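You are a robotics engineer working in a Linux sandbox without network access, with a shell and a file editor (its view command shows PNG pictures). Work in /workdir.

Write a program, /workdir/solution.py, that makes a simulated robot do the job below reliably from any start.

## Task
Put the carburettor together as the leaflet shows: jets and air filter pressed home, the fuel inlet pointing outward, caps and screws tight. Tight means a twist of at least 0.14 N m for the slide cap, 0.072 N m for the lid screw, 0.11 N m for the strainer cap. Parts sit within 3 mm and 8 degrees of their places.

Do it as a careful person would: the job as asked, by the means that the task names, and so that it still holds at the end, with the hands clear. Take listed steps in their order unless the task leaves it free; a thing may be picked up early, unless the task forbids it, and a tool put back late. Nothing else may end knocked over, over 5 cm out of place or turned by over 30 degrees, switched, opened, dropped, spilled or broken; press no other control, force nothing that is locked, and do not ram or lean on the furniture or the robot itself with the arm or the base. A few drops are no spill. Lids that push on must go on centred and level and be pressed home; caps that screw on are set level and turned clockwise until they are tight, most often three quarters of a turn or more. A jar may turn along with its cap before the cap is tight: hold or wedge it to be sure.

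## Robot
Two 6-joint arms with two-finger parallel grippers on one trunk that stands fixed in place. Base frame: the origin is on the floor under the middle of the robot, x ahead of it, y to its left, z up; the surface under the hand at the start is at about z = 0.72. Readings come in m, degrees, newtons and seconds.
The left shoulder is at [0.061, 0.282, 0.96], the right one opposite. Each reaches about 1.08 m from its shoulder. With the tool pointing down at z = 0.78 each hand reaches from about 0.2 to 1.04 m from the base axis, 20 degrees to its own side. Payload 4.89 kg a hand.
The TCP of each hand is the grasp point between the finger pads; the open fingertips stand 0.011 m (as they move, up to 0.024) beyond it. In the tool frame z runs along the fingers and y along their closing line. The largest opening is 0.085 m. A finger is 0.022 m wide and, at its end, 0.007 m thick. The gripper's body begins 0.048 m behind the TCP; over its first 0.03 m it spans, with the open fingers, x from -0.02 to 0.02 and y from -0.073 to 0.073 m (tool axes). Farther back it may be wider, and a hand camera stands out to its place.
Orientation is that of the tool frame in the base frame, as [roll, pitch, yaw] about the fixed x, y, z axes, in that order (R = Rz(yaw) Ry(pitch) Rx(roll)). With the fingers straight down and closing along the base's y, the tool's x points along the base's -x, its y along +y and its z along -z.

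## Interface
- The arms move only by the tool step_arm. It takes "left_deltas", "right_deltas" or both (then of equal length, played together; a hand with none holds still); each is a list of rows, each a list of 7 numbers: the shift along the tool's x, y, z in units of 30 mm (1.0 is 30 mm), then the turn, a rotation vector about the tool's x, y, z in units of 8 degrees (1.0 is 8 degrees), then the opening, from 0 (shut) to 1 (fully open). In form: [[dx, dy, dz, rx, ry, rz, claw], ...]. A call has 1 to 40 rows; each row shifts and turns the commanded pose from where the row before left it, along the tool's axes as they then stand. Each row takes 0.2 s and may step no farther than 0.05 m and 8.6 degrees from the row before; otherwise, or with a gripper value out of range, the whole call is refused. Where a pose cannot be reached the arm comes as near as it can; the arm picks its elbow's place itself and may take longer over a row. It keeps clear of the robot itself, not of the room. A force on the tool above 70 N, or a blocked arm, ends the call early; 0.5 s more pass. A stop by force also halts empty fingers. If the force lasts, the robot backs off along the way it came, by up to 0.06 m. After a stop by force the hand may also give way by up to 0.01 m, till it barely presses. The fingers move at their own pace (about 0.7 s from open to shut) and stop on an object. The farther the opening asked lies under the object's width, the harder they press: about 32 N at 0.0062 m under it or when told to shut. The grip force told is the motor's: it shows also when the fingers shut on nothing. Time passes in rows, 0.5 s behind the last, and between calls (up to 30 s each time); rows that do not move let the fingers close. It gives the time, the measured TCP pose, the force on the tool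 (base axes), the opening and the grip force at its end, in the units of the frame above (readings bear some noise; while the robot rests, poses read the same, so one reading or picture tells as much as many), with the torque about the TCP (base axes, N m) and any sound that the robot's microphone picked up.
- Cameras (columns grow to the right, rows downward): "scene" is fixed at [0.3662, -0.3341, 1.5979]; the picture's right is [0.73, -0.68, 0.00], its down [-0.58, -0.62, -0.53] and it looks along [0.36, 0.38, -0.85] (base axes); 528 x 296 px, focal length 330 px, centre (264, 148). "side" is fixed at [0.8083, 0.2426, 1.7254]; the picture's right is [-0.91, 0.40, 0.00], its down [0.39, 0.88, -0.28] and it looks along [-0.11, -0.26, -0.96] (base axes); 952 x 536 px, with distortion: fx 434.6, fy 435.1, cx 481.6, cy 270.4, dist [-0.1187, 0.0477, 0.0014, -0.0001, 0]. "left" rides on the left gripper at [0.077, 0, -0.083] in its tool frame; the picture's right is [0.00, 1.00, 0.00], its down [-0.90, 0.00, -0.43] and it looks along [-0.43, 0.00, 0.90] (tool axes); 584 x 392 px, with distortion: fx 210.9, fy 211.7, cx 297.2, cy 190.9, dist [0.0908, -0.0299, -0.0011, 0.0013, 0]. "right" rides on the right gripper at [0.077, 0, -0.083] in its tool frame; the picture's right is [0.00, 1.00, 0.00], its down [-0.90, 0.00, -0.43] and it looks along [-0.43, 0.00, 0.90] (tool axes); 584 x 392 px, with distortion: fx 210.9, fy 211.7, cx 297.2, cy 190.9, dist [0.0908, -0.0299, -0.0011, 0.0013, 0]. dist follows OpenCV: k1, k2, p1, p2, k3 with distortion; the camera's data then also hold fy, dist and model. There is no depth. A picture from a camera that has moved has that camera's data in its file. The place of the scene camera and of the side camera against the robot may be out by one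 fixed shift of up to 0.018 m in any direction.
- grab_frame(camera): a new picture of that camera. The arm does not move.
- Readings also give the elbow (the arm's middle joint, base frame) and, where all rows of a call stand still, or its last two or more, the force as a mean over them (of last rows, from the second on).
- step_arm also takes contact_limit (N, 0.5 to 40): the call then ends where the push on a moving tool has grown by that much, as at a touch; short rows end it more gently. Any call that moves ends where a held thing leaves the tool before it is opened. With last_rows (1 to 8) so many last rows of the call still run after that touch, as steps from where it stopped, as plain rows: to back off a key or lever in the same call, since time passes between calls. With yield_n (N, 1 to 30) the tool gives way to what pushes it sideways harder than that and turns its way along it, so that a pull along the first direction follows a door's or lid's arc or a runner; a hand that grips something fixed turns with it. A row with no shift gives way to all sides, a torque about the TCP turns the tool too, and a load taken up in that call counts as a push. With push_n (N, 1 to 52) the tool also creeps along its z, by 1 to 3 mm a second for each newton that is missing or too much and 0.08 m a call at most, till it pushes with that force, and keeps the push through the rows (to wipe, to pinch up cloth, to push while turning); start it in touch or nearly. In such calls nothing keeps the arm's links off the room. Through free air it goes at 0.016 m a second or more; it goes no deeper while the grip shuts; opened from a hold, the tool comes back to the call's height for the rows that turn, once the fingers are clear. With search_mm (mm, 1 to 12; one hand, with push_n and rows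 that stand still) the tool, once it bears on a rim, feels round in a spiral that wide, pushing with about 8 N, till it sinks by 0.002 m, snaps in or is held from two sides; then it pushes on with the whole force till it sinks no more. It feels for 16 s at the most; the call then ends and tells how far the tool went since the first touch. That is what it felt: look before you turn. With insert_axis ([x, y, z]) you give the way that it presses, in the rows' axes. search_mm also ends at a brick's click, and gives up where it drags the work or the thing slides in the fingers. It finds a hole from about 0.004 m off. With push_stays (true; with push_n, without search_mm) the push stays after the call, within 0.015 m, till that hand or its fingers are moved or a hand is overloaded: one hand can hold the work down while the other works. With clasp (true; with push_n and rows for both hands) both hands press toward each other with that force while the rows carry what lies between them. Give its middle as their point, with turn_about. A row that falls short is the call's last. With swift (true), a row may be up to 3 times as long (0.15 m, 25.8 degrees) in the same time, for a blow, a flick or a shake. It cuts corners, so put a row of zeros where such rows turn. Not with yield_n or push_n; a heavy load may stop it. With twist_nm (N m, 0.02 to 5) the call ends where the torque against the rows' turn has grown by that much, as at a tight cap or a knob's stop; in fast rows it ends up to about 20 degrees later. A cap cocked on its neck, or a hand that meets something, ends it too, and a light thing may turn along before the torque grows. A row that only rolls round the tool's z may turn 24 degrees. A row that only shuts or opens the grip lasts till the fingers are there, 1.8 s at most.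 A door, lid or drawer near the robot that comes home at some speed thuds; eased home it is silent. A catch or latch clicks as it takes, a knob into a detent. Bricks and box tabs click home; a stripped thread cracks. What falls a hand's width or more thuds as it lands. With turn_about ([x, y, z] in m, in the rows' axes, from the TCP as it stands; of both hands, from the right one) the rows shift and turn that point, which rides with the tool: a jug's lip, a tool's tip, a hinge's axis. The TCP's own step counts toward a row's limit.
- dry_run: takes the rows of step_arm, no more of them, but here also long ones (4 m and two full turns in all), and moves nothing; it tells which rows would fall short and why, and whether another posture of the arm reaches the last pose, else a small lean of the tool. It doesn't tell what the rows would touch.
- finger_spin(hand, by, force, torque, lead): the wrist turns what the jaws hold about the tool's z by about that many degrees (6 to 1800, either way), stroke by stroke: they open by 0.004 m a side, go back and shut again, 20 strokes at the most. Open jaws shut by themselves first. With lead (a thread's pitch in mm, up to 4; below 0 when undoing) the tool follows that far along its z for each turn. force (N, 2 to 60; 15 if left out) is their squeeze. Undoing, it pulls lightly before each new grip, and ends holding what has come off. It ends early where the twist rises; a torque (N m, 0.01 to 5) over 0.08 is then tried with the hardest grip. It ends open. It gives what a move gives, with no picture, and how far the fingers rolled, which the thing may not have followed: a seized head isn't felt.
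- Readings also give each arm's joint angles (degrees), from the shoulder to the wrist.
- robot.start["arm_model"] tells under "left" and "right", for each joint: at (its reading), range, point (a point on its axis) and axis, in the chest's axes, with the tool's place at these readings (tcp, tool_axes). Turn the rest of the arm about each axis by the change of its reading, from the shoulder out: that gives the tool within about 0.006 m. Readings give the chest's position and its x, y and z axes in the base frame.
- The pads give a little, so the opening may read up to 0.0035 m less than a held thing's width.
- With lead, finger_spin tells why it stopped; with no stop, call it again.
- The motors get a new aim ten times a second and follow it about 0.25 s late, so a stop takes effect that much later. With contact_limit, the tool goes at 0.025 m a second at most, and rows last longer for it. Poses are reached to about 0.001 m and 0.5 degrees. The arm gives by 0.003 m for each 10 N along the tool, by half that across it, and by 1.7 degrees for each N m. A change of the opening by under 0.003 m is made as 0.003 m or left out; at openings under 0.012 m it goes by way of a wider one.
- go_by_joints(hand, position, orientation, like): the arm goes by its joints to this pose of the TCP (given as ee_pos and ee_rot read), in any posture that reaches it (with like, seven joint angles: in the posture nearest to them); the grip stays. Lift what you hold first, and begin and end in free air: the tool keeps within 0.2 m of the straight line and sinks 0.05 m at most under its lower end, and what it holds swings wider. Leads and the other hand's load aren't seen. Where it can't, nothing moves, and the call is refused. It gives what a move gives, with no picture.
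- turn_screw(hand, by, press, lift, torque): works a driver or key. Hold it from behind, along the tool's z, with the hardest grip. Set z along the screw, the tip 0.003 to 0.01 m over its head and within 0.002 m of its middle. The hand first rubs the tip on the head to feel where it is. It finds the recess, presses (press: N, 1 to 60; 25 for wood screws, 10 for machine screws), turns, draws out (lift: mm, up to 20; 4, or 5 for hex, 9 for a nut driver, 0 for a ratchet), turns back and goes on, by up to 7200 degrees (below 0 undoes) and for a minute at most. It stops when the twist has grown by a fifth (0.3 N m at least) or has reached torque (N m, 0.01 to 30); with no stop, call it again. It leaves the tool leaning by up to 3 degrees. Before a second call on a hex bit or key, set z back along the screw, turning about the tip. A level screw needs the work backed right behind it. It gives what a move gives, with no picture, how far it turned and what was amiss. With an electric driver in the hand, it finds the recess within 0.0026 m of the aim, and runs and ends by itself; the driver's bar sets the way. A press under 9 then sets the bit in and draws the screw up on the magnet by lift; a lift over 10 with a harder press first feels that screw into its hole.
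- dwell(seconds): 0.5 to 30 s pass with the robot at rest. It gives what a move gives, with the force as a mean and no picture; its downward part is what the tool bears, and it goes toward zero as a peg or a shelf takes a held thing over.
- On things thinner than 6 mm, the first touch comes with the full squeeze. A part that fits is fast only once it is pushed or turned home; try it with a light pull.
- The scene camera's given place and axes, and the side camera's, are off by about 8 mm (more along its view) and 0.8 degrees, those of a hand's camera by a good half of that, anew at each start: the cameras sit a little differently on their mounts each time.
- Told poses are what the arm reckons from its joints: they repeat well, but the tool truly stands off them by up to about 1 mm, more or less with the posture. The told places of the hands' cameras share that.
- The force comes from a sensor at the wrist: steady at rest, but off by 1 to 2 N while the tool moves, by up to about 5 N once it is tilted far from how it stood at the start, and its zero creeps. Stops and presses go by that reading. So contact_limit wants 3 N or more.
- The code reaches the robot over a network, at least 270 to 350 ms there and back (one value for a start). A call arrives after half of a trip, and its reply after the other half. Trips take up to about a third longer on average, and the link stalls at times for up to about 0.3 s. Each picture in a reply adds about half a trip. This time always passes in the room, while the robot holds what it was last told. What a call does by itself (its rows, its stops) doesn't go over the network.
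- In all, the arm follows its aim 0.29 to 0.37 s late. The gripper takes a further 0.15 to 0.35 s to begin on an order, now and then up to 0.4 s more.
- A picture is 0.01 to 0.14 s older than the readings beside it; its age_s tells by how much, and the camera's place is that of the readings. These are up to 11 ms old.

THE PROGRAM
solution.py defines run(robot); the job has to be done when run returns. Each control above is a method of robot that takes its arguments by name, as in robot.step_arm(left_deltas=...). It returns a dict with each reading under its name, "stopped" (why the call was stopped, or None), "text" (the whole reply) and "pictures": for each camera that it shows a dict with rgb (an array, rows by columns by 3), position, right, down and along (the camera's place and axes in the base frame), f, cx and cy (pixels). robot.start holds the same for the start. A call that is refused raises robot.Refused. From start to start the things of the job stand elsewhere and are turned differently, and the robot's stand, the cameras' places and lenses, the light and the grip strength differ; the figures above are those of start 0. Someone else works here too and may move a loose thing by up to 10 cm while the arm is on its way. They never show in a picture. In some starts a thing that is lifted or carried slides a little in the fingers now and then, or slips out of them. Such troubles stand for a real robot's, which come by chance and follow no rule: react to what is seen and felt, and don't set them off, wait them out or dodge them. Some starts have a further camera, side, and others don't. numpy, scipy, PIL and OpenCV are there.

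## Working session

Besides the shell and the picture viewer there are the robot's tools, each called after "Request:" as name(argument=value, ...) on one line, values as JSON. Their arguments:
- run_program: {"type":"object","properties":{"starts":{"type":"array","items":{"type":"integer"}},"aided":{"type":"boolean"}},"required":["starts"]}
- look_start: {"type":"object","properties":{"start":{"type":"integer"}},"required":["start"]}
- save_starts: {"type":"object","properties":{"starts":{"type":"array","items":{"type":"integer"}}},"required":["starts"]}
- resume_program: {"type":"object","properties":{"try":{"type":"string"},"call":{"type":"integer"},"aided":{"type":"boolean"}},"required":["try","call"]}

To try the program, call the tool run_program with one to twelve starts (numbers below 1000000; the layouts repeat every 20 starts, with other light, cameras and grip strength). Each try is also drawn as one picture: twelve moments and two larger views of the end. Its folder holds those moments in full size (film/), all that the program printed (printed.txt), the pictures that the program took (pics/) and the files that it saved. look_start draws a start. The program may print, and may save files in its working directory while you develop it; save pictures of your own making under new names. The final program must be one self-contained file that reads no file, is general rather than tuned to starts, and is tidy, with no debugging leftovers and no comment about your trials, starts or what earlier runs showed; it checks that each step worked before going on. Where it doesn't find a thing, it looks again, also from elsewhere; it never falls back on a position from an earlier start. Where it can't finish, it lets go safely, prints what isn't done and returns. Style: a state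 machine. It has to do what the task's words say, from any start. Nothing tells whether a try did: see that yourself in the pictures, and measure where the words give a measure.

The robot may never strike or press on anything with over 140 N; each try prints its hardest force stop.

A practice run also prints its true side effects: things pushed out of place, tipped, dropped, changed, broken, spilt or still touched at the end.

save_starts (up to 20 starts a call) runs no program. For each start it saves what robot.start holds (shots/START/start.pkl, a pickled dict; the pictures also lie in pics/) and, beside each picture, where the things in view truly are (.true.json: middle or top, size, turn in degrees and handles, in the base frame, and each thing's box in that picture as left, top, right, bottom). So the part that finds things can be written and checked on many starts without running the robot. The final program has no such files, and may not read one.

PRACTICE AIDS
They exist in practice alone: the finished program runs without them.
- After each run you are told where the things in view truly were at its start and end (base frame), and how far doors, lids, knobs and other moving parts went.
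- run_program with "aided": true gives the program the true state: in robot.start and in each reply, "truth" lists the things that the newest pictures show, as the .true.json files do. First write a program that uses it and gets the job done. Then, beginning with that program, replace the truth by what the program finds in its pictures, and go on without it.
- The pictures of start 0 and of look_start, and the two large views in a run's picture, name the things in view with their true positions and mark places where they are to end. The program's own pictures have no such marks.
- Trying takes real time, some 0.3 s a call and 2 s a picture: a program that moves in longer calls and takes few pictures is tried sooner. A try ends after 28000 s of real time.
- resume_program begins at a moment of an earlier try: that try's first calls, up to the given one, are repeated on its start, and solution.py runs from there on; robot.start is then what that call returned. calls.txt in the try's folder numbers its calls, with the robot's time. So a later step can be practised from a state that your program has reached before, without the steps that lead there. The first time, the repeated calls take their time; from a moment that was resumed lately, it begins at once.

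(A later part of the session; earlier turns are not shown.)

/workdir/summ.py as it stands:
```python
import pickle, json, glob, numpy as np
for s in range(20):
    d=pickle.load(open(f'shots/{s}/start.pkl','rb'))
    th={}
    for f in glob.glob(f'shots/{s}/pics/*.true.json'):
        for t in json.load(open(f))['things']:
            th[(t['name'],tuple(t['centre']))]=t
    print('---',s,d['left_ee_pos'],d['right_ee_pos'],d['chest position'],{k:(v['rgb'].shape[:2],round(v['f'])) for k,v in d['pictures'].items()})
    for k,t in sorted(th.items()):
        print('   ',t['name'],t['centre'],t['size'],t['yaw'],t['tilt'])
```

View /workdir/tmp/side.png

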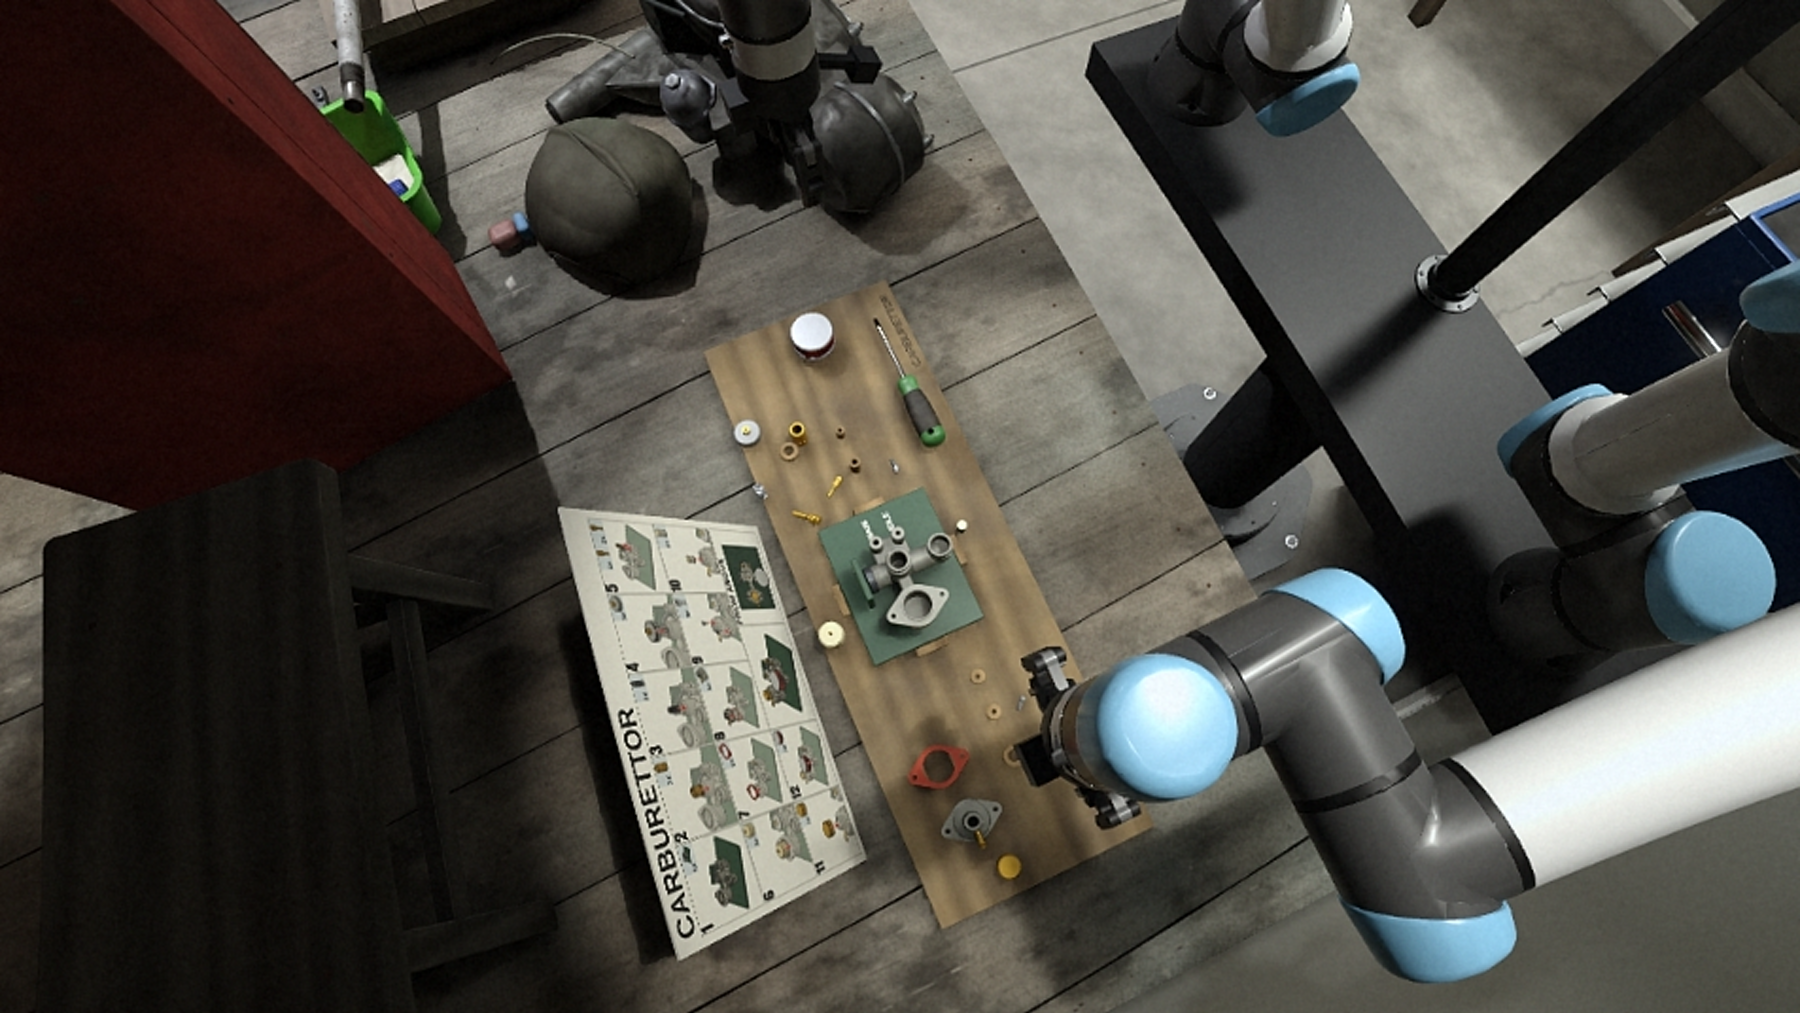

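```bash
cd /workdir; python3 summ.py | tail -n +120 | sed 's/\[0.[0-9]*, 0.[0-9]*, 0.[0-9]*\] \(-\?[0-9.]* [0-9]*\)$/\1/'
```

```text
--- 7 [0.6074, 0.2543, 0.9861] [0.5353, -0.1661, 1.0848] [-0.0, -0.0, 0.9599] {'scene': ((296, 528), 368), 'right': ((392, 584), 211), 'left': ((392, 584), 211), 'side': ((536, 952), 650)}
    air filter [0.64, -0.213, 0.753] -15.0 0
    carburettor board [0.625, 0.1, 0.739] -90.0 0
    carburettor body [0.64, 0.1, 0.775] -90.0 0
    chamber lid [0.612, 0.466, 0.748] 121.0 0
    float [0.669, 0.238, 0.749] -136.0 0
    fuel strainer [0.721, 0.405, 0.742] 147.0 0
    idle jet [0.752, -0.104, 0.736] 23.0 90
    leaflet [0.881, 0.147, 0.853] -90.0 0
    lid gasket [0.69, 0.325, 0.745] -90.0 0
    lid screw [0.697, 0.473, 0.735] 51.0 80
    lid screw [0.701, 0.451, 0.735] 104.0 80
    main jet [0.619, -0.086, 0.737] -62.0 84
    slide cap [0.726, -0.185, 0.743] 61.0 0
    slide spring [0.739, 0.048, 0.748] -102.0 0
    strainer cap [0.56, 0.25, 0.741] -24.0 0
    throttle slide [0.751, -0.034, 0.75] 150.0 0
--- 8 [0.6643, 0.3571, 1.0609] [0.545, -0.1318, 1.0559] [0.0, -0.0001, 0.9598] {'scene': ((296, 528), 376), 'right': ((392, 584), 211), 'left': ((392, 584), 211), 'side': ((536, 952), 650)}
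    air filter [0.704, -0.175, 0.753] 116.0 0
    carburettor board [0.675, 0.1, 0.739] -90.0 0
    carburettor body [0.69, 0.1, 0.775] -90.0 0
    chamber lid [0.72, 0.5, 0.745] 102.0 22
    cross screwdriver [0.58, -0.135, 0.747] -90.0 0
    float [0.704, 0.238, 0.749] 77.0 0
    fuel strainer [0.585, 0.273, 0.742] -21.0 0
    idle jet [0.7, -0.04, 0.736] 2.0 90
    lid gasket [0.74, 0.325, 0.745] -90.0 0
    lid screw [0.585, 0.096, 0.735] -160.0 80
    lid screw [0.624, 0.352, 0.735] 21.0 80
    main jet [0.72, -0.073, 0.737] 27.0 84
    slide cap [0.781, -0.186, 0.743] -13.0 0
    slide spring [0.796, -0.007, 0.748] -133.0 0
    strainer cap [0.796, 0.455, 0.741] 102.0 0
    throttle slide [0.734, -0.021, 0.75] -65.0 0
--- 9 [0.6641, 0.3524, 1.0443] [0.6573, -0.3181, 0.9889] [-0.0001, 0.0, 0.96] {'scene': ((296, 528), 336), 'right': ((392, 584), 211), 'left': ((392, 584), 211), 'side': ((536, 952), 650)}
    air filter [0.707, -0.295, 0.753] -88.0 0
    chamber lid [0.794, 0.361, 0.748] -1.0 0
    cross screwdriver [0.58, -0.185, 0.747] -90.0 0
    float [0.783, -0.086, 0.749] 43.0 0
    fuel strainer [0.634, 0.398, 0.742] 9.0 0
    idle jet [0.781, 0.045, 0.736] 0.0 90
    lid gasket [0.74, 0.275, 0.745] -90.0 0
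    lid screw [0.689, 0.317, 0.735] -1.0 80
    lid screw [0.757, 0.436, 0.735] 112.0 80
    main jet [0.687, -0.064, 0.737] -102.0 84
    mudguard [0.853, -0.599, 0.789] -90.0 0
    old engine [0.685, -0.706, 0.852] -90.0 0
    slide cap [0.704, -0.209, 0.743] -11.0 0
    slide spring [0.783, 0.073, 0.748] -115.0 0
    strainer cap [0.689, 0.406, 0.741] 43.0 0
    throttle slide [0.782, -0.168, 0.75] -148.0 0
--- 10 [0.5502, 0.2969, 1.0606] [0.619, -0.1585, 1.0144] [-0.0, -0.0, 0.96] {'scene': ((296, 528), 363), 'right': ((392, 584), 211), 'left': ((392, 584), 211), 'side': ((536, 952), 564)}
    air filter [0.645, -0.199, 0.753] 77.0 0
    carburettor board [0.625, 0.15, 0.739] -90.0 0
    carburettor body [0.64, 0.15, 0.775] -90.0 0
    chamber lid [0.693, 0.52, 0.748] 26.0 0
    cross screwdriver [0.53, -0.085, 0.747] -90.0 0
    float [0.633, 0.284, 0.749] -115.0 0
    fuel strainer [0.616, 0.564, 0.726] 176.0 90
    idle jet [0.744, 0.072, 0.736] 13.0 90
    lid gasket [0.69, 0.375, 0.745] -90.0 0
    lid screw [0.566, 0.352, 0.735] 74.0 80
    lid screw [0.603, 0.491, 0.735] 73.0 80
    main jet [0.672, -0.042, 0.737] -157.0 84
    slide cap [0.674, -0.125, 0.743] -117.0 0
    slide spring [0.776, 0.125, 0.735] 87.0 67
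    strainer cap [0.571, 0.39, 0.741] 2.0 0
    throttle slide [0.759, 0.177, 0.75] 84.0 0
--- 11 [0.523, 0.2893, 1.0358] [0.7178, -0.315, 1.0083] [-0.0, -0.0, 0.9599] {'scene': ((296, 528), 407), 'right': ((392, 584), 211), 'left': ((392, 584), 211), 'side': ((536, 952), 555)}
    air filter [0.68, -0.267, 0.753] -132.0 0
    carburettor body [0.69, 0.05, 0.775] -90.0 0
    chamber lid [0.728, 0.395, 0.748] -178.0 0
    cross screwdriver [0.58, -0.185, 0.747] -90.0 0
    float [0.719, 0.211, 0.749] -95.0 0
    fuel strainer [0.581, 0.166, 0.742] -69.0 0
    idle jet [0.802, -0.141, 0.736] -2.0 90
    lid gasket [0.74, 0.275, 0.745] -90.0 0
    lid screw [0.619, -0.117, 0.735] -157.0 80
    lid screw [0.677, 0.337, 0.735] -113.0 80
    main jet [0.82, 0.155, 0.725] 23.0 84
    mudguard [0.853, -0.599, 0.789] -90.0 0
    slide cap [0.787, -0.233, 0.743] -32.0 0
    slide spring [0.772, -0.069, 0.748] 168.0 0
    strainer cap [0.791, 0.345, 0.741] -34.0 0
    throttle slide [0.662, -0.106, 0.75] -2.0 0
--- 12 [0.6609, 0.2466, 1.0587] [0.6744, -0.316, 0.9947] [-0.0001, -0.0001, 0.96] {'scene': ((296, 528), 400), 'right': ((392, 584), 211), 'left': ((392, 584), 211), 'side': ((536, 952), 548)}
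    air filter [0.727, -0.253, 0.753] 14.0 0
    carburettor board [0.725, 0.05, 0.739] -90.0 0
    carburettor body [0.74, 0.05, 0.775] -90.0 0
    chamber lid [0.77, 0.368, 0.748] 144.0 0
    cross screwdriver [0.63, -0.185, 0.747] -90.0 0
    float [0.742, 0.205, 0.749] -143.0 0
    fuel strainer [0.646, 0.043, 0.742] 126.0 0
    idle jet [0.845, -0.063, 0.736] -79.0 90
    lid gasket [0.79, 0.275, 0.745] -90.0 0
    lid screw [0.686, 0.359, 0.735] 76.0 80
    lid screw [0.873, 0.334, 0.723] -9.0 80
    main jet [0.761, -0.166, 0.737] -51.0 84
    slide cap [0.685, -0.161, 0.743] -94.0 0
    slide spring [0.761, -0.117, 0.748] 70.0 0
    strainer cap [0.695, 0.42, 0.741] -128.0 0
    throttle slide [0.851, -0.115, 0.75] -144.0 0
--- 13 [0.6665, 0.3834, 1.0482] [0.6038, -0.1734, 1.0616] [0.0002, 0.0001, 0.96] {'scene': ((296, 528), 356), 'right': ((392, 584), 211), 'left': ((392, 584), 211), 'side': ((536, 952), 635)}
    air filter [0.681, -0.295, 0.753] 71.0 0
    carburettor board [0.675, 0.05, 0.739] -90.0 0
    carburettor body [0.69, 0.05, 0.775] -90.0 0
    chamber lid [0.676, 0.43, 0.748] -140.0 0
    cross screwdriver [0.58, -0.185, 0.747] -90.0 0
    float [0.72, 0.219, 0.749] 17.0 0
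    fuel strainer [0.606, 0.159, 0.742] -81.0 0
    idle jet [0.783, -0.15, 0.736] 23.0 90
    lid gasket [0.74, 0.275, 0.745] -90.0 0
    lid screw [0.708, 0.345, 0.736] 100.0 79
    lid screw [0.835, 0.349, 0.723] 48.0 80
    main jet [0.805, -0.102, 0.737] -142.0 84
    slide cap [0.795, -0.24, 0.743] -90.0 0
    slide spring [0.664, -0.079, 0.748] 95.0 0
    strainer cap [0.779, 0.386, 0.741] -16.0 0
    throttle slide [0.797, -0.052, 0.75] 176.0 0
--- 14 [0.6621, 0.297, 1.0201] [0.5206, -0.2072, 1.0734] [-0.0001, -0.0001, 0.96] {'scene': ((296, 528), 407), 'right': ((392, 584), 211), 'left': ((392, 584), 211), 'side': ((536, 952), 650)}
    air filter [0.712, -0.248, 0.753] -138.0 0
    carburettor board [0.725, 0.1, 0.739] -90.0 0
    carburettor body [0.74, 0.1, 0.775] -90.0 0
    chamber lid [0.812, 0.463, 0.748] 9.0 0
    cross screwdriver [0.63, -0.135, 0.747] -90.0 0
    float [0.842, 0.25, 0.749] -114.0 0
    fuel strainer [0.755, 0.405, 0.742] 134.0 0
    idle jet [0.725, -0.057, 0.736] 9.0 90
    lid gasket [0.79, 0.325, 0.745] -90.0 0
    lid screw [0.795, 0.403, 0.735] 38.0 80
    lid screw [0.82, 0.378, 0.735] -88.0 80
    main jet [0.779, -0.048, 0.737] 68.0 84
    slide cap [0.873, -0.161, 0.737] 102.0 29
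    slide spring [0.766, -0.091, 0.748] 20.0 0
    strainer cap [0.669, 0.281, 0.741] 14.0 0
    throttle slide [0.84, -0.007, 0.75] -163.0 0
--- 15 [0.6997, 0.3843, 1.0029] [0.5578, -0.252, 1.071] [-0.0, -0.0001, 0.9601] {'scene': ((296, 528), 369), 'right': ((392, 584), 211), 'left': ((392, 584), 211), 'side': ((536, 952), 650)}
    air filter [0.65, -0.3, 0.753] 124.0 0
    carburettor body [0.64, 0.05, 0.775] -90.0 0
    chamber lid [0.7, 0.421, 0.748] -12.0 0
    cross screwdriver [0.53, -0.185, 0.747] -90.0 0
    float [0.689, 0.174, 0.749] 101.0 0
    fuel strainer [0.573, 0.187, 0.742] -47.0 0
    idle jet [0.752, -0.138, 0.736] -29.0 90
    leaflet [0.892, 0.099, 0.853] -89.0 0
    lid gasket [0.69, 0.275, 0.745] -90.0 0
    lid screw [0.53, 0.157, 0.736] 147.0 79
    lid screw [0.773, 0.387, 0.723] 0.0 80
    main jet [0.646, -0.128, 0.737] -100.0 84
    slide cap [0.758, -0.208, 0.743] -124.0 0
    slide spring [0.615, -0.063, 0.748] 50.0 0
    strainer cap [0.7, 0.335, 0.741] 82.0 0
    throttle slide [0.677, -0.089, 0.75] -69.0 0
--- 16 [0.61, 0.2048, 1.0615] [0.6087, -0.311, 1.092] [0.0001, -0.0, 0.9601] {'scene': ((296, 528), 333), 'right': ((392, 584), 211), 'left': ((392, 584), 211), 'side': ((536, 952), 650)}
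    air filter [0.699, -0.314, 0.753] 165.0 0
    carburettor board [0.725, 0.05, 0.739] -90.0 0
    carburettor body [0.74, 0.05, 0.775] -90.0 0
    chamber lid [0.817, 0.395, 0.748] -166.0 0
    cross screwdriver [0.63, -0.185, 0.747] -90.0 0
    float [0.749, 0.178, 0.749] 44.0 0
    fuel strainer [0.737, 0.432, 0.742] 131.0 0
    idle jet [0.765, -0.156, 0.736] -62.0 90
    lid gasket [0.79, 0.275, 0.745] -90.0 0
    lid screw [0.656, 0.166, 0.735] 117.0 80
    lid screw [0.671, 0.311, 0.735] 65.0 80
    main jet [0.838, 0.126, 0.737] -20.0 84
    slide cap [0.793, -0.317, 0.743] -149.0 0
    slide spring [0.858, -0.016, 0.748] -3.0 0
    strainer cap [0.684, 0.371, 0.741] 137.0 0
    throttle slide [0.764, -0.07, 0.75] -17.0 0
--- 17 [0.5464, 0.2481, 1.007] [0.5737, -0.2784, 1.0582] [-0.0001, 0.0001, 0.9601] {'scene': ((296, 528), 407), 'right': ((392, 584), 211), 'left': ((392, 584), 211), 'side': ((536, 952), 650)}
    air filter [0.693, -0.252, 0.753] -179.0 0
    carburettor board [0.725, 0.05, 0.739] -90.0 0
    carburettor body [0.74, 0.05, 0.775] -90.0 0
    chamber lid [0.828, 0.352, 0.748] 87.0 0
    cross screwdriver [0.63, -0.185, 0.747] -90.0 0
    float [0.772, 0.19, 0.749] 124.0 0
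    fuel strainer [0.784, 0.455, 0.726] 0.0 90
    idle jet [0.718, 0.167, 0.736] -73.0 90
    lid gasket [0.79, 0.275, 0.745] -90.0 0
    lid screw [0.646, 0.247, 0.735] 53.0 80
    lid screw [0.817, 0.417, 0.735] 164.0 80
    main jet [0.721, -0.065, 0.737] -43.0 84
    slide cap [0.788, -0.278, 0.743] -154.0 0
    slide spring [0.849, -0.081, 0.748] -68.0 0
    strainer cap [0.711, 0.482, 0.73] -165.0 180
    throttle slide [0.843, -0.142, 0.75] 123.0 0
--- 18 [0.6696, 0.3692, 1.043] [0.5402, -0.1463, 1.05] [0.0001, 0.0001, 0.9602] {'scene': ((296, 528), 407), 'right': ((392, 584), 211), 'left': ((392, 584), 211), 'side': ((536, 952), 629)}
    air filter [0.721, -0.262, 0.753] 166.0 0
    carburettor board [0.675, 0.1, 0.739] -90.0 0
    carburettor body [0.69, 0.1, 0.775] -90.0 0
    chamber lid [0.725, 0.422, 0.748] -56.0 0
    cross screwdriver [0.58, -0.135, 0.747] -90.0 0
    float [0.677, 0.264, 0.749] -60.0 0
    fuel strainer [0.633, 0.397, 0.742] -128.0 0
    idle jet [0.797, -0.005, 0.736] 75.0 90
    lid gasket [0.74, 0.325, 0.745] -90.0 0
    lid screw [0.644, 0.462, 0.735] -167.0 80
    lid screw [0.765, 0.487, 0.734] -25.0 90
    main jet [0.664, -0.064, 0.737] 62.0 84
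    slide cap [0.828, -0.216, 0.731] -28.0 0
    slide spring [0.777, -0.109, 0.748] -177.0 0
    strainer cap [0.582, 0.21, 0.741] -9.0 0
    throttle slide [0.793, 0.184, 0.75] 162.0 0
--- 19 [0.6324, 0.3542, 1.0056] [0.6516, -0.2068, 1.0232] [-0.0001, 0.0001, 0.9601] {'scene': ((296, 528), 362), 'right': ((392, 584), 211), 'left': ((392, 584), 211), 'side': ((536, 952), 609)}
    air filter [0.731, -0.195, 0.753] 28.0 0
    carburettor board [0.725, 0.05, 0.739] -90.0 0
    carburettor body [0.74, 0.05, 0.775] -90.0 0
    chamber lid [0.88, 0.363, 0.744] 52.0 14
    cross screwdriver [0.63, -0.185, 0.747] -90.0 0
    float [0.853, -0.014, 0.749] 174.0 0
    fuel strainer [0.645, -0.013, 0.742] -89.0 0
    idle jet [0.712, -0.102, 0.736] -6.0 90
    lid gasket [0.79, 0.275, 0.745] -90.0 0
    lid screw [0.635, 0.154, 0.735] -165.0 80
    lid screw [0.635, 0.229, 0.735] 50.0 80
    main jet [0.778, -0.082, 0.737] 21.0 84
    slide cap [0.84, -0.244, 0.743] 173.0 0
    slide spring [0.876, -0.156, 0.725] -85.0 90
    strainer cap [0.685, 0.374, 0.741] 88.0 0
    throttle slide [0.817, -0.091, 0.75] -123.0 0
```

Request:
look_start(start=4)

```text
clock: 0.0
left_ee_pos: [0.6, 0.2758, 1.0069]
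left_ee_rot: [-180.0, 0.0, 180.0]
left_wrist_force: [0.0, 0.0, 0.0]
left_moment: [0.0, 0.0, 0.0]
left_gripper_width: 0.0853
left_grasp_force: 0.1
left_joint angles: [1.1, 9.8, 0.0, 99.5, 109.4, 90.0, 1.1]
left_elbow: [0.1329, 0.4119, 1.3791]
right_ee_pos: [0.5784, -0.2012, 1.0658]
right_ee_rot: [-180.0, 0.0, -180.0]
right_wrist_force: [0.0, 0.0, 0.0]
right_moment: [0.0, 0.0, 0.0]
right_gripper_width: 0.0853
right_grasp_force: 0.0
right_joint angles: [9.1, 8.3, 0.0, 92.4, 100.7, 90.0, 9.1]
right_elbow: [0.1191, -0.403, 1.3809]
chest position: [0.0001, 0.0, 0.9601]
chest axes: [[1.0, -0.0002, 0.0], [0.0002, 1.0, 0.0], [0.0, 0.0, 1.0]]
pictures: runs/002_start4/pics/000_scene.png, runs/002_start4/pics/000_right.png, runs/002_start4/pics/000_left.png, runs/002_start4/pics/000_side.png
```

View /workdir/runs/002_start4/pics/000_side.png

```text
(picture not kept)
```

```bash
cd /workdir; python3 -c "
import cv2, numpy as np
ims=[cv2.imread(f'shots/{s}/pics/000_scene.png') for s in range(20)]
rows=[np.hstack(ims[i*4:i*4+4]) for i in range(5)]
cv2.imwrite('tmp/a.png',np.vstack(rows))
ims=[cv2.imread(f'shots/{s}/pics/000_right.png') for s in range(12)]
rows=[np.hstack(ims[i*3:i*3+3]) for i in range(4)]
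cv2.imwrite('tmp/b.png',np.vstack(rows))
"
```

```text
(no output)
```

View /workdir/tmp/a.png

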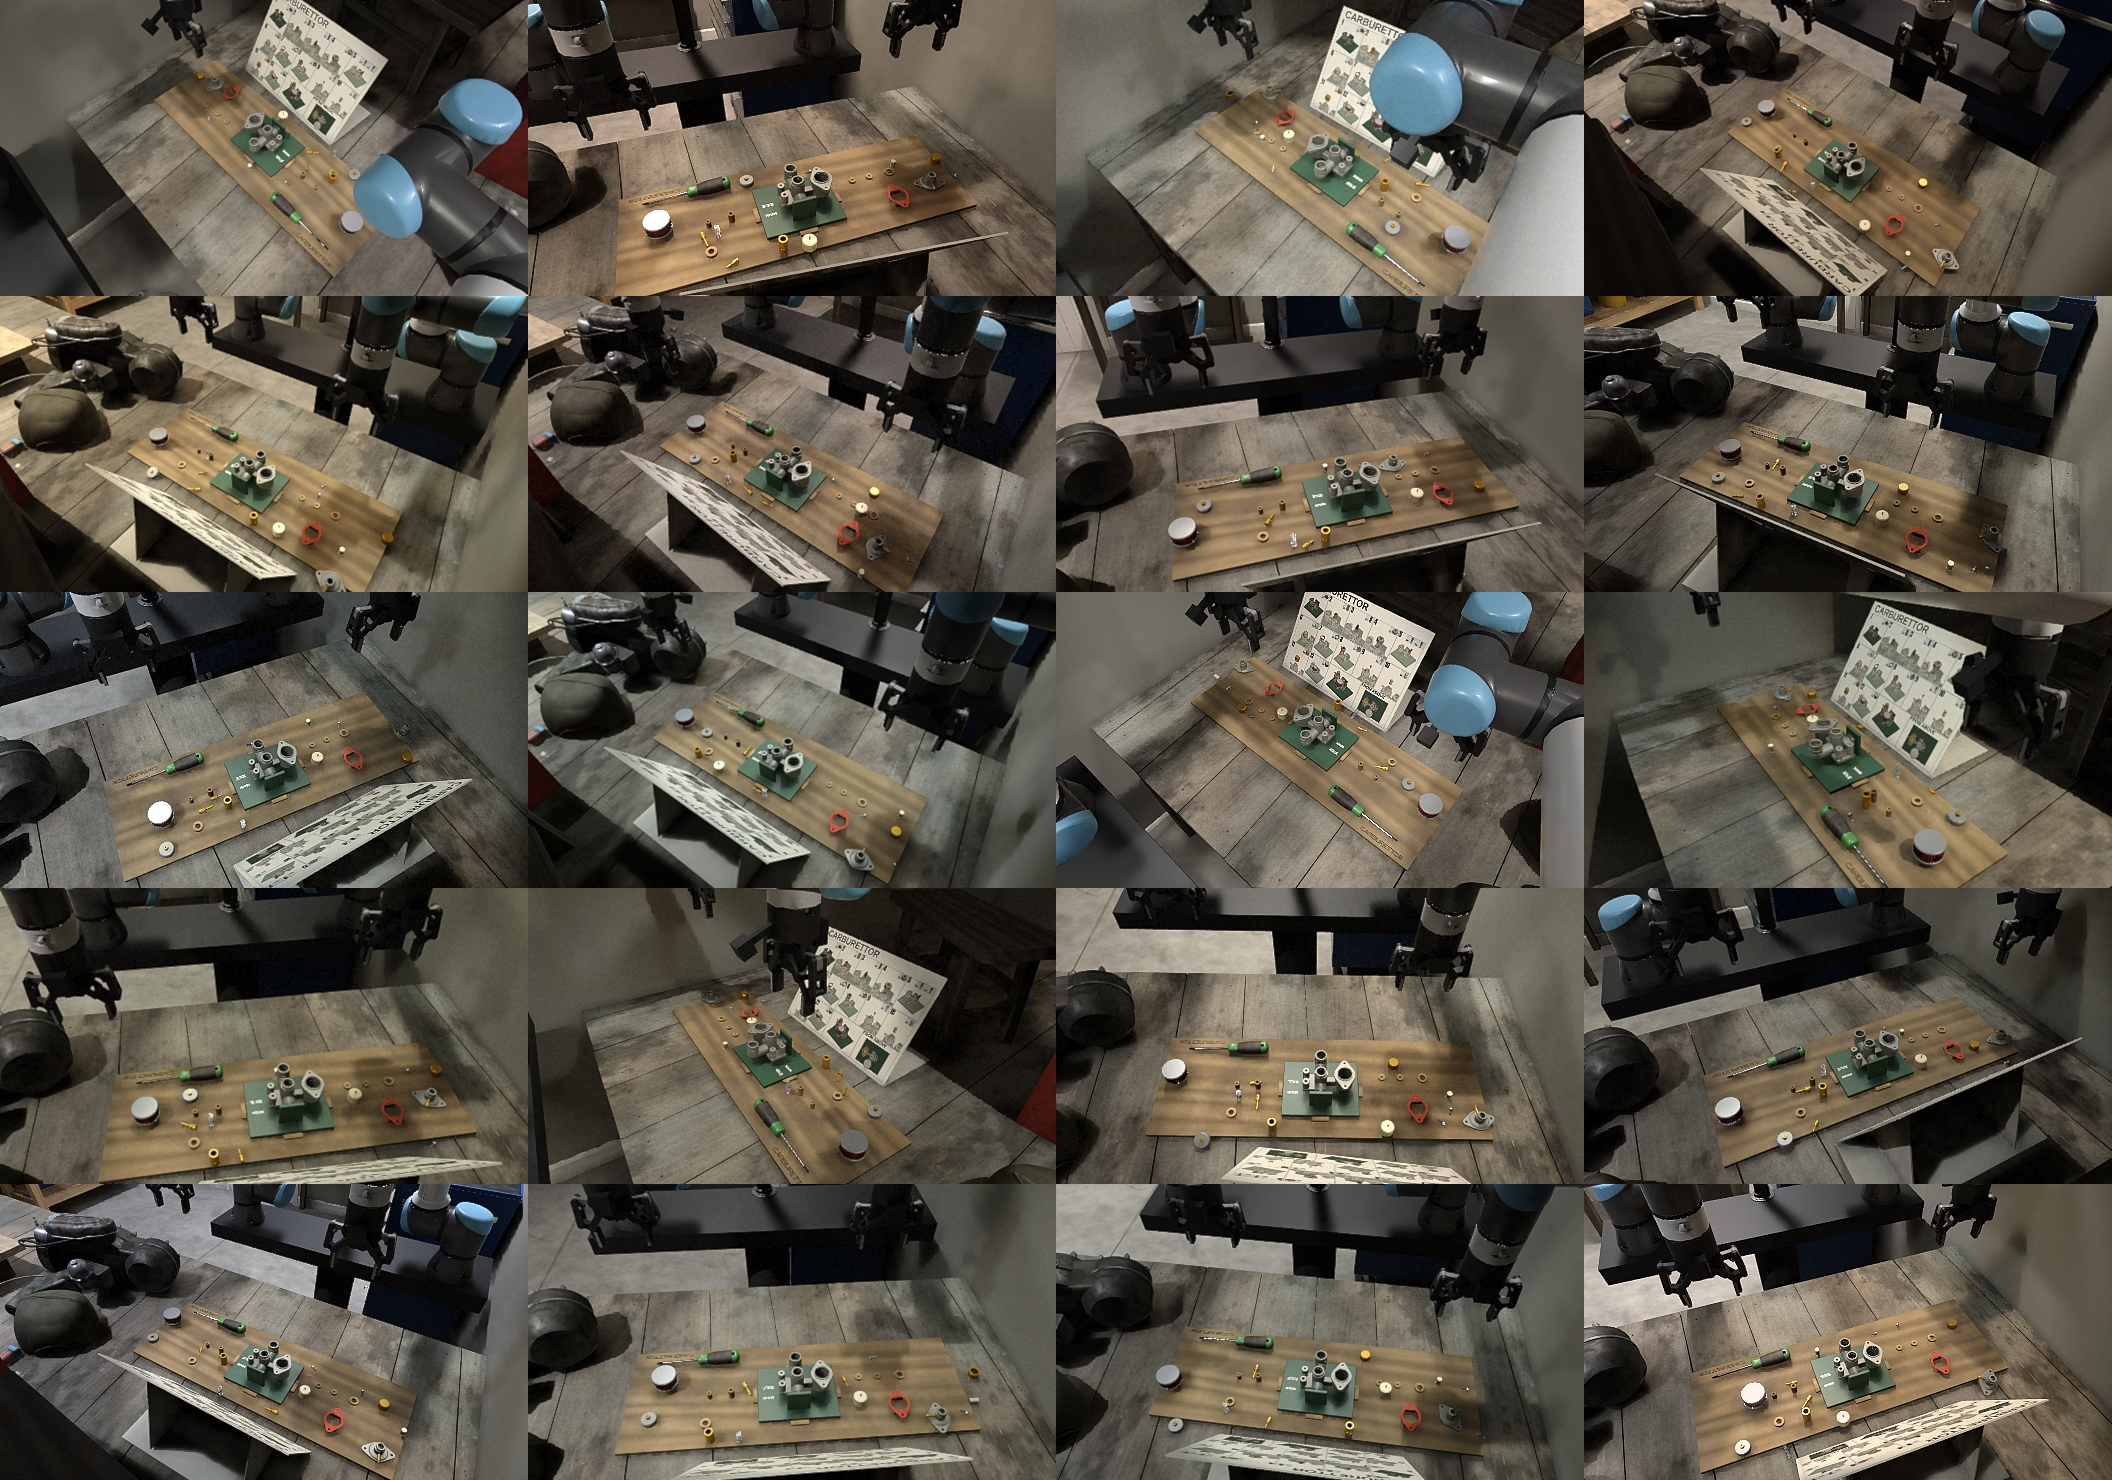

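View /workdir/tmp/b.png

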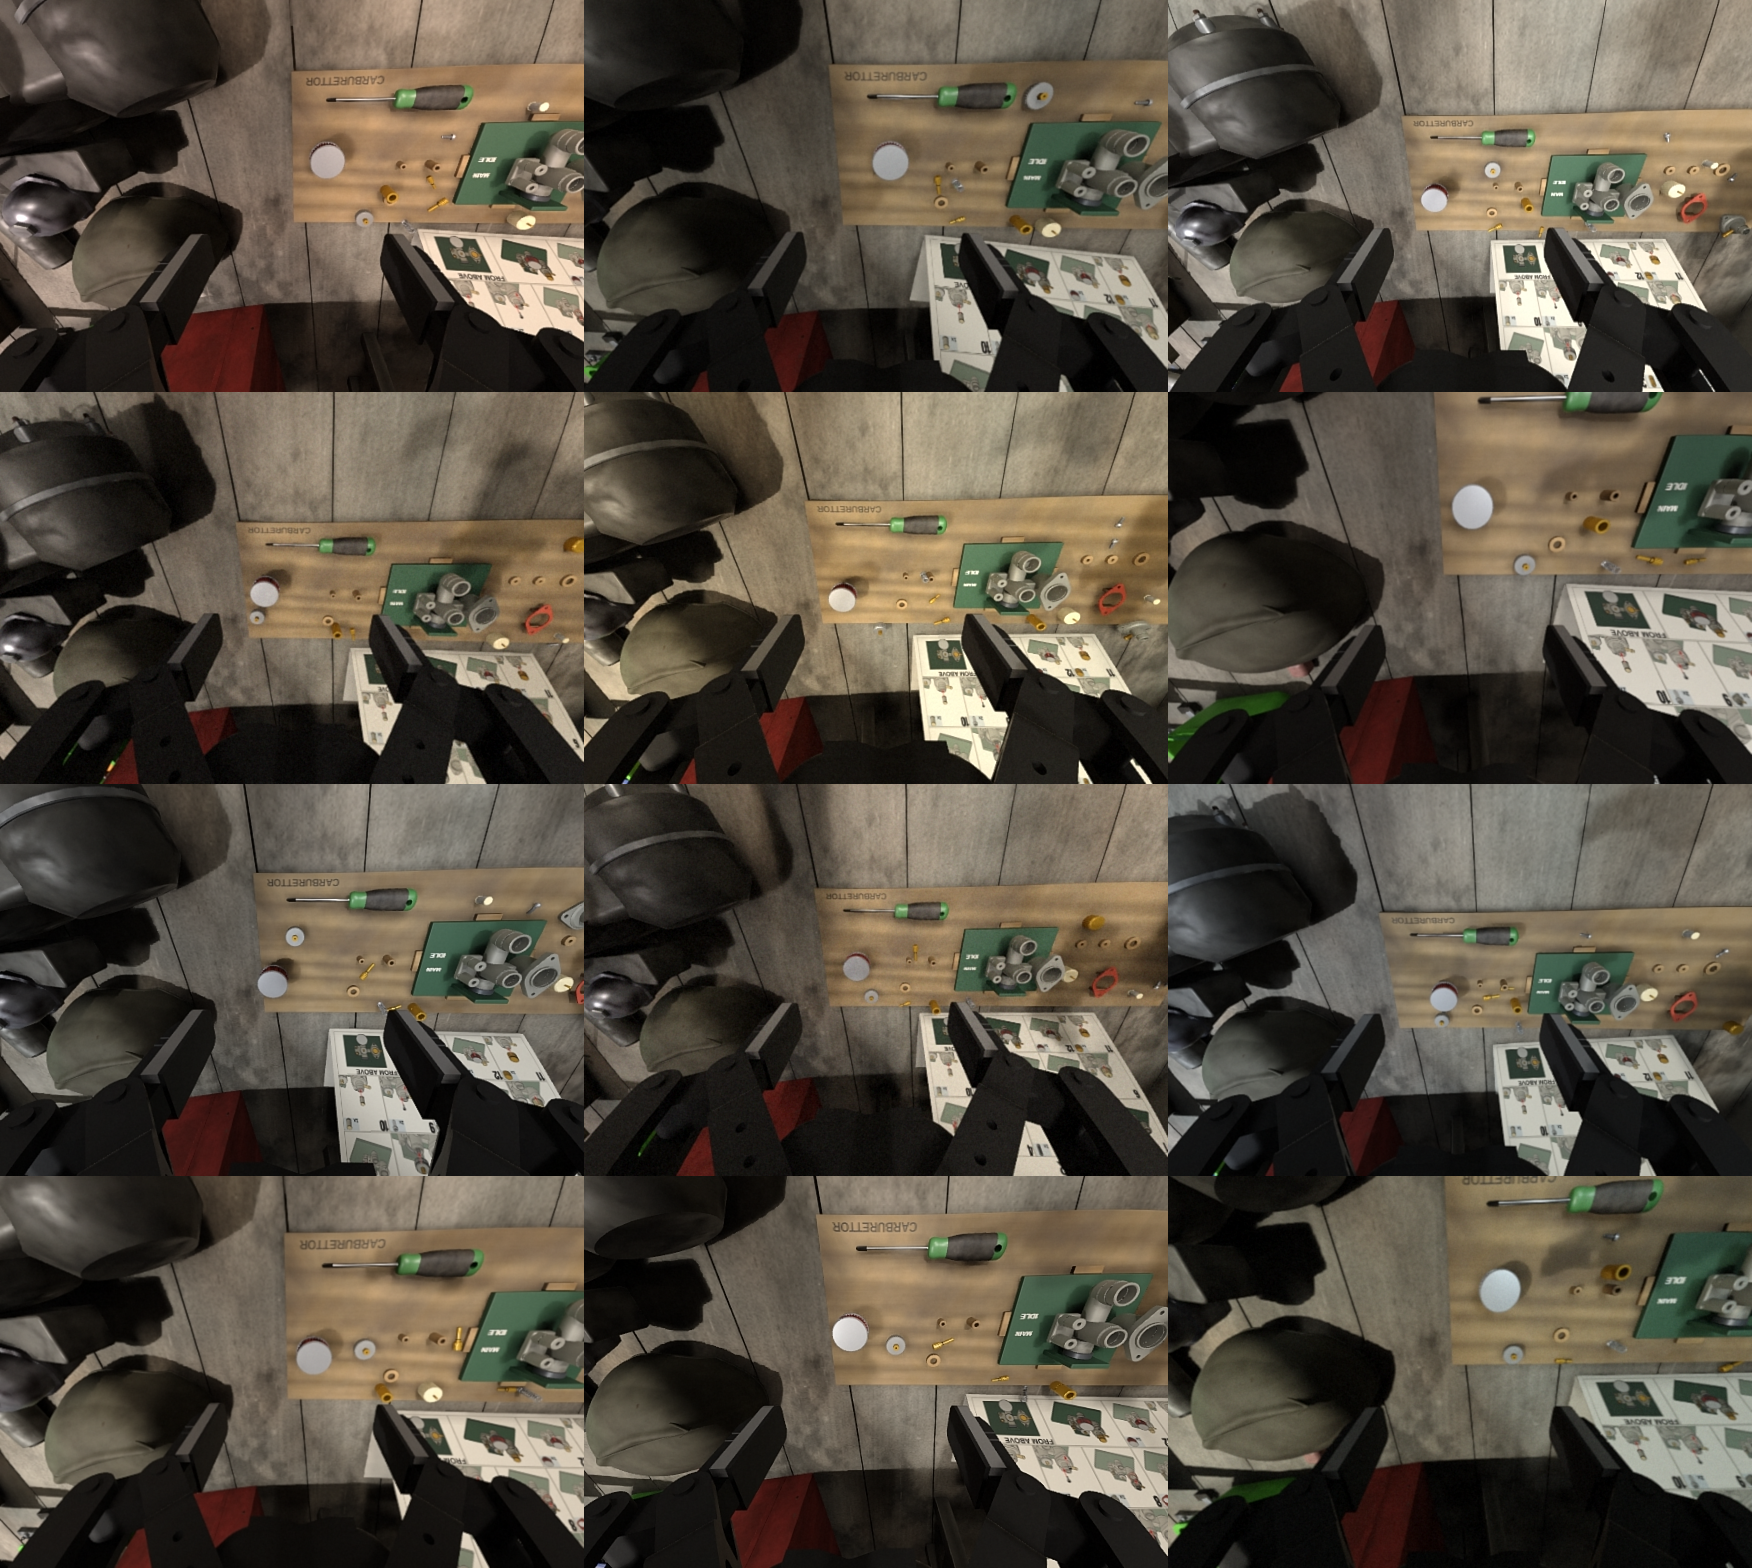

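```bash
cd /workdir; mkdir -p dev; cat > dev/base0.py <<'E'
import numpy as np, cv2, pickle, time, os
from scipy.spatial.transform import Rotation as Rot
def rot(v): return Rot.from_rotvec(v).as_matrix()
def rx(d): return rot([np.radians(d),0,0])
def ry(d): return rot([0,np.radians(d),0])
def rz(d): return rot([0,0,np.radians(d)])
DOWN=np.diag([-1.,1,-1])
CAM=np.array([0.077,0,-0.083])
class Arm:
    def __init__(s,robot,side):
        s.r=robot; s.side=side; s.read(robot.start); s.claw=min(1,s.w/0.085); s.log=[]
    def read(s,o):
        s.o=o; k=s.side
        s.p=np.array(o[k+'_ee_pos']); s.R=Rot.from_euler('xyz',o[k+'_ee_rot'],degrees=True).as_matrix()
        s.w=o[k+'_gripper_width']; s.f=np.array(o[k+'_wrist_force']); s.q=o[k+'_joint angles']
    def rows(s,p,R,step=0.04,ang=8,p0=None,R0=None):
        p0=s.p if p0 is None else p0; R0=s.R if R0 is None else R0
        dv=Rot.from_matrix(R0.T@R).as_rotvec()
        n=int(max(1,np.ceil(np.linalg.norm(p-p0)/step),np.ceil(np.degrees(np.linalg.norm(dv))/ang)))
        out=[];Rc=R0
        for i in range(n):
            out.append([float(x) for x in list(Rc.T@(p-p0)/n/0.03)+list(np.degrees(dv)/n/8)+[s.claw]])
            Rc=Rc@rot(dv/n)
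        return out
    def go(s,p,R=None,step=0.04,ang=8,**kw):
        R=s.R if R is None else R
        rows=s.rows(np.array(p,float),R,step,ang)
        for i in range(0,len(rows),40):
            o=s.r.step_arm(**{s.side+'_deltas':rows[i:i+40]},**kw); s.read(o)
            if o['stopped']: print('stopped',o['stopped']); break
        return o
    def grip(s,w,n=1):
        s.claw=float(np.clip(w/0.085,0,1))
        o=s.r.step_arm(**{s.side+'_deltas':[[0]*6+[s.claw]]*n}); s.read(o); return o
    def snap(s,name,cam=None):
        o=s.r.grab_frame(camera=cam or s.side)
        pic=o['pictures'][cam or s.side]
        pickle.dump(dict(pic=pic,p=s.p,R=s.R,w=s.w,q=s.q,truth=o.get('truth')),open(name+'.pkl','wb'))
        cv2.imwrite(name+'.png',pic['rgb'][:,:,::-1])
        return o
def things(o):
    t=o['truth']
    return t
E
cat > dev/e1.py <<'E'
def run(robot):
    print(os.getcwd())
    print(robot.start['truth'])
    L=Arm(robot,'left'); R=Arm(robot,'right')
    t=time.time()
    o=L.go([0.6,0.45,1.0])
    print(time.time()-t,o['text'],o.keys(),o['pictures'].keys())
    for i,(y,z) in enumerate([(0.0,0.9),(0.1,0.9),(0.2,0.9)]):
        Rt=ry(-40)@DOWN
        o=R.go([0.80,y,z],Rt)
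        print(R.p,o['right_ee_rot'],R.q,o['clock'])
        t=time.time()
        o=R.snap(f'leaf{i}'); print(time.time()-t,o['text'],o['truth'])
E
cat dev/base0.py dev/e1.py > solution.py
```

```text
(no output)
```

Request:
run_program(starts=[7], aided=true)

```text
start 7: the program ran to its end; ended at 11 s after 7 calls; force stops 0; side effects: none; picture: runs/003_start7/film.png
truly, at the start (base frame, m): throttle slide middle [0.751, -0.034, 0.75], turned 150.0 degrees; slide spring middle [0.739, 0.048, 0.748], turned -102.0 degrees; float middle [0.669, 0.238, 0.749], turned -136.0 degrees; lid gasket middle [0.69, 0.325, 0.745], turned -90.0 degrees; chamber lid middle [0.612, 0.466, 0.748], turned 121.0 degrees; fuel strainer middle [0.721, 0.405, 0.742], turned 147.0 degrees; slide cap middle [0.726, -0.185, 0.743], turned 61.0 degrees; main jet middle [0.619, -0.086, 0.737], turned -62.0 degrees; idle jet middle [0.752, -0.104, 0.736], turned 23.0 degrees; air filter middle [0.64, -0.213, 0.753], turned -15.0 degrees; lid screw middle [0.701, 0.451, 0.735], turned 104.0 degrees; lid screw middle [0.697, 0.473, 0.735], turned 51.0 degrees; strainer cap middle [0.56, 0.25, 0.741], turned -24.0 degrees; carburettor body middle [0.64, 0.1, 0.775], turned -90.0 degrees; carburettor board middle [0.625, 0.1, 0.739], turned -90.0 degrees; leaflet middle [0.881, 0.147, 0.853], turned -90.0 degrees
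truly, at the end (base frame, m): throttle slide middle [0.751, -0.034, 0.75], turned 150.0 degrees; slide spring middle [0.739, 0.048, 0.748], turned -102.0 degrees; float middle [0.669, 0.238, 0.749], turned -136.0 degrees; lid gasket middle [0.69, 0.325, 0.745], turned -90.0 degrees; chamber lid middle [0.612, 0.466, 0.748], turned 121.0 degrees; fuel strainer middle [0.721, 0.405, 0.742], turned 147.0 degrees; slide cap middle [0.726, -0.185, 0.743], turned 61.0 degrees; main jet middle [0.619, -0.086, 0.737], turned -62.0 degrees; idle jet middle [0.752, -0.104, 0.736], turned 23.0 degrees; air filter middle [0.64, -0.213, 0.753], turned -15.0 degrees; lid screw middle [0.701, 0.451, 0.735], turned 104.0 degrees; lid screw middle [0.697, 0.473, 0.735], turned 51.0 degrees; strainer cap middle [0.56, 0.25, 0.741], turned -24.0 degrees; leaflet middle [0.881, 0.147, 0.853], turned -90.0 degrees; carburettor body middle [0.64, 0.1, 0.775], turned -90.0 degrees; carburettor board middle [0.625, 0.1, 0.739], turned -90.0 degrees
0.739], 'size': [0.78, 0.27, 0.038], 'yaw': -90.0, 'tilt': 0, 'foot_top_z': [0.72, 0.758]}]
[0.7997 0.2    0.8993] [-179.8, 40.0, -180.0] [37.7, 64.4, 0.0, 42.6, 140.4, 113.3, 30.6] 9.9
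0.44730043411254883 taken [{'name': 'throttle slide', 'centre': [0.751, -0.034, 0.75], 'size': [0.019, 0.019, 0.036], 'yaw': 150.0, 'tilt': 0, 'foot_top_z': [0.732, 0.768]}, {'name': 'slide spring', 'centre': [0.739, 0.048, 0.748], 'size': [0.011, 0.011, 0.032], 'yaw': -102.0, 'tilt': 0, 'foot_top_z': [0.732, 0.764]}, {'name': 'float', 'centre': [0.669, 0.238, 0.749], 'size': [0.03, 0.03, 0.034], 'yaw': -136.0, 'tilt': 0, 'foot_top_z': [0.732, 0.766]}, {'name': 'lid gasket', 'centre': [0.69, 0.325, 0.745], 'size': [0.048, 0.073, 0.002], 'yaw': -90.0, 'tilt': 0, 'foot_top_z': [0.744, 0.745]}, {'name': 'chamber lid', 'centre': [0.612, 0.466, 0.748], 'size': [0.056, 0.073, 0.032], 'yaw': 121.0, 'tilt': 0, 'foot_top_z': [0.732, 0.764]}, {'name': 'fuel strainer', 'centre': [0.721, 0.405, 0.742], 'size': [0.012, 0.012, 0.02], 'yaw': 147.0, 'tilt': 0, 'foot_top_z': [0.732, 0.752]}, {'name': 'slide cap', 'centre': [0.726, -0.185, 0.743], 'size': [0.034, 0.034, 0.022], 'yaw': 61.0, 'tilt': 0, 'foot_top_z': [0.732, 0.754]}, {'name': 'main jet', 'centre': [0.619, -0.086, 0.737], 'size': [0.011, 0.011, 0.037], 'yaw': -62.0, 'tilt': 84, 'foot_top_z': [0.728, 0.745]}, {'name': 'idle jet', 'centre': [0.752, -0.104, 0.736], 'size': [0.008, 0.008, 0.029], 'yaw': 23.0, 'tilt': 90, 'foot_top_z': [0.731, 0.741]}, {'name': 'air filter', 'centre': [0.64, -0.213, 0.753], 'size': [0.056, 0.056, 0.043], 'yaw': -15.0, 'tilt': 0, 'foot_top_z': [0.732, 0.775]}, {'name': 'lid screw', 'centre': [0.701, 0.451, 0.735], 'size': [0.009, 0.009, 0.018], 'yaw': 104.0, 'tilt': 80, 'foot_top_z': [0.728, 0.743]}, {'name': 'lid screw', 'centre': [0.697, 0.473, 0.735], 'size': [0.009, 0.009, 0.018], 'yaw': 51.0, 'tilt': 80, 'foot_top_z': [0.728, 0.743]}, {'name': 'strainer cap', 'centre': [0.56, 0.25, 0.741], 'size':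 [0.026, 0.026, 0.019], 'yaw': -24.0, 'tilt': 0, 'foot_top_z': [0.732, 0.751]}, {'name': 'leaflet', 'centre': [0.881, 0.147, 0.853], 'size': [0.42, 0.193, 0.265], 'yaw': -90.0, 'tilt': 0, 'foot_top_z': [0.72, 0.985]}, {'name': 'carburettor body', 'centre': [0.64, 0.1, 0.775], 'size': [0.18, 0.144, 0.086], 'yaw': -90.0, 'tilt': 0, 'foot_top_z': [0.732, 0.818]}, {'name': 'carburettor board', 'centre': [0.625, 0.1, 0.739], 'size': [0.78, 0.27, 0.038], 'yaw': -90.0, 'tilt': 0, 'foot_top_z': [0.72, 0.758]}]
```

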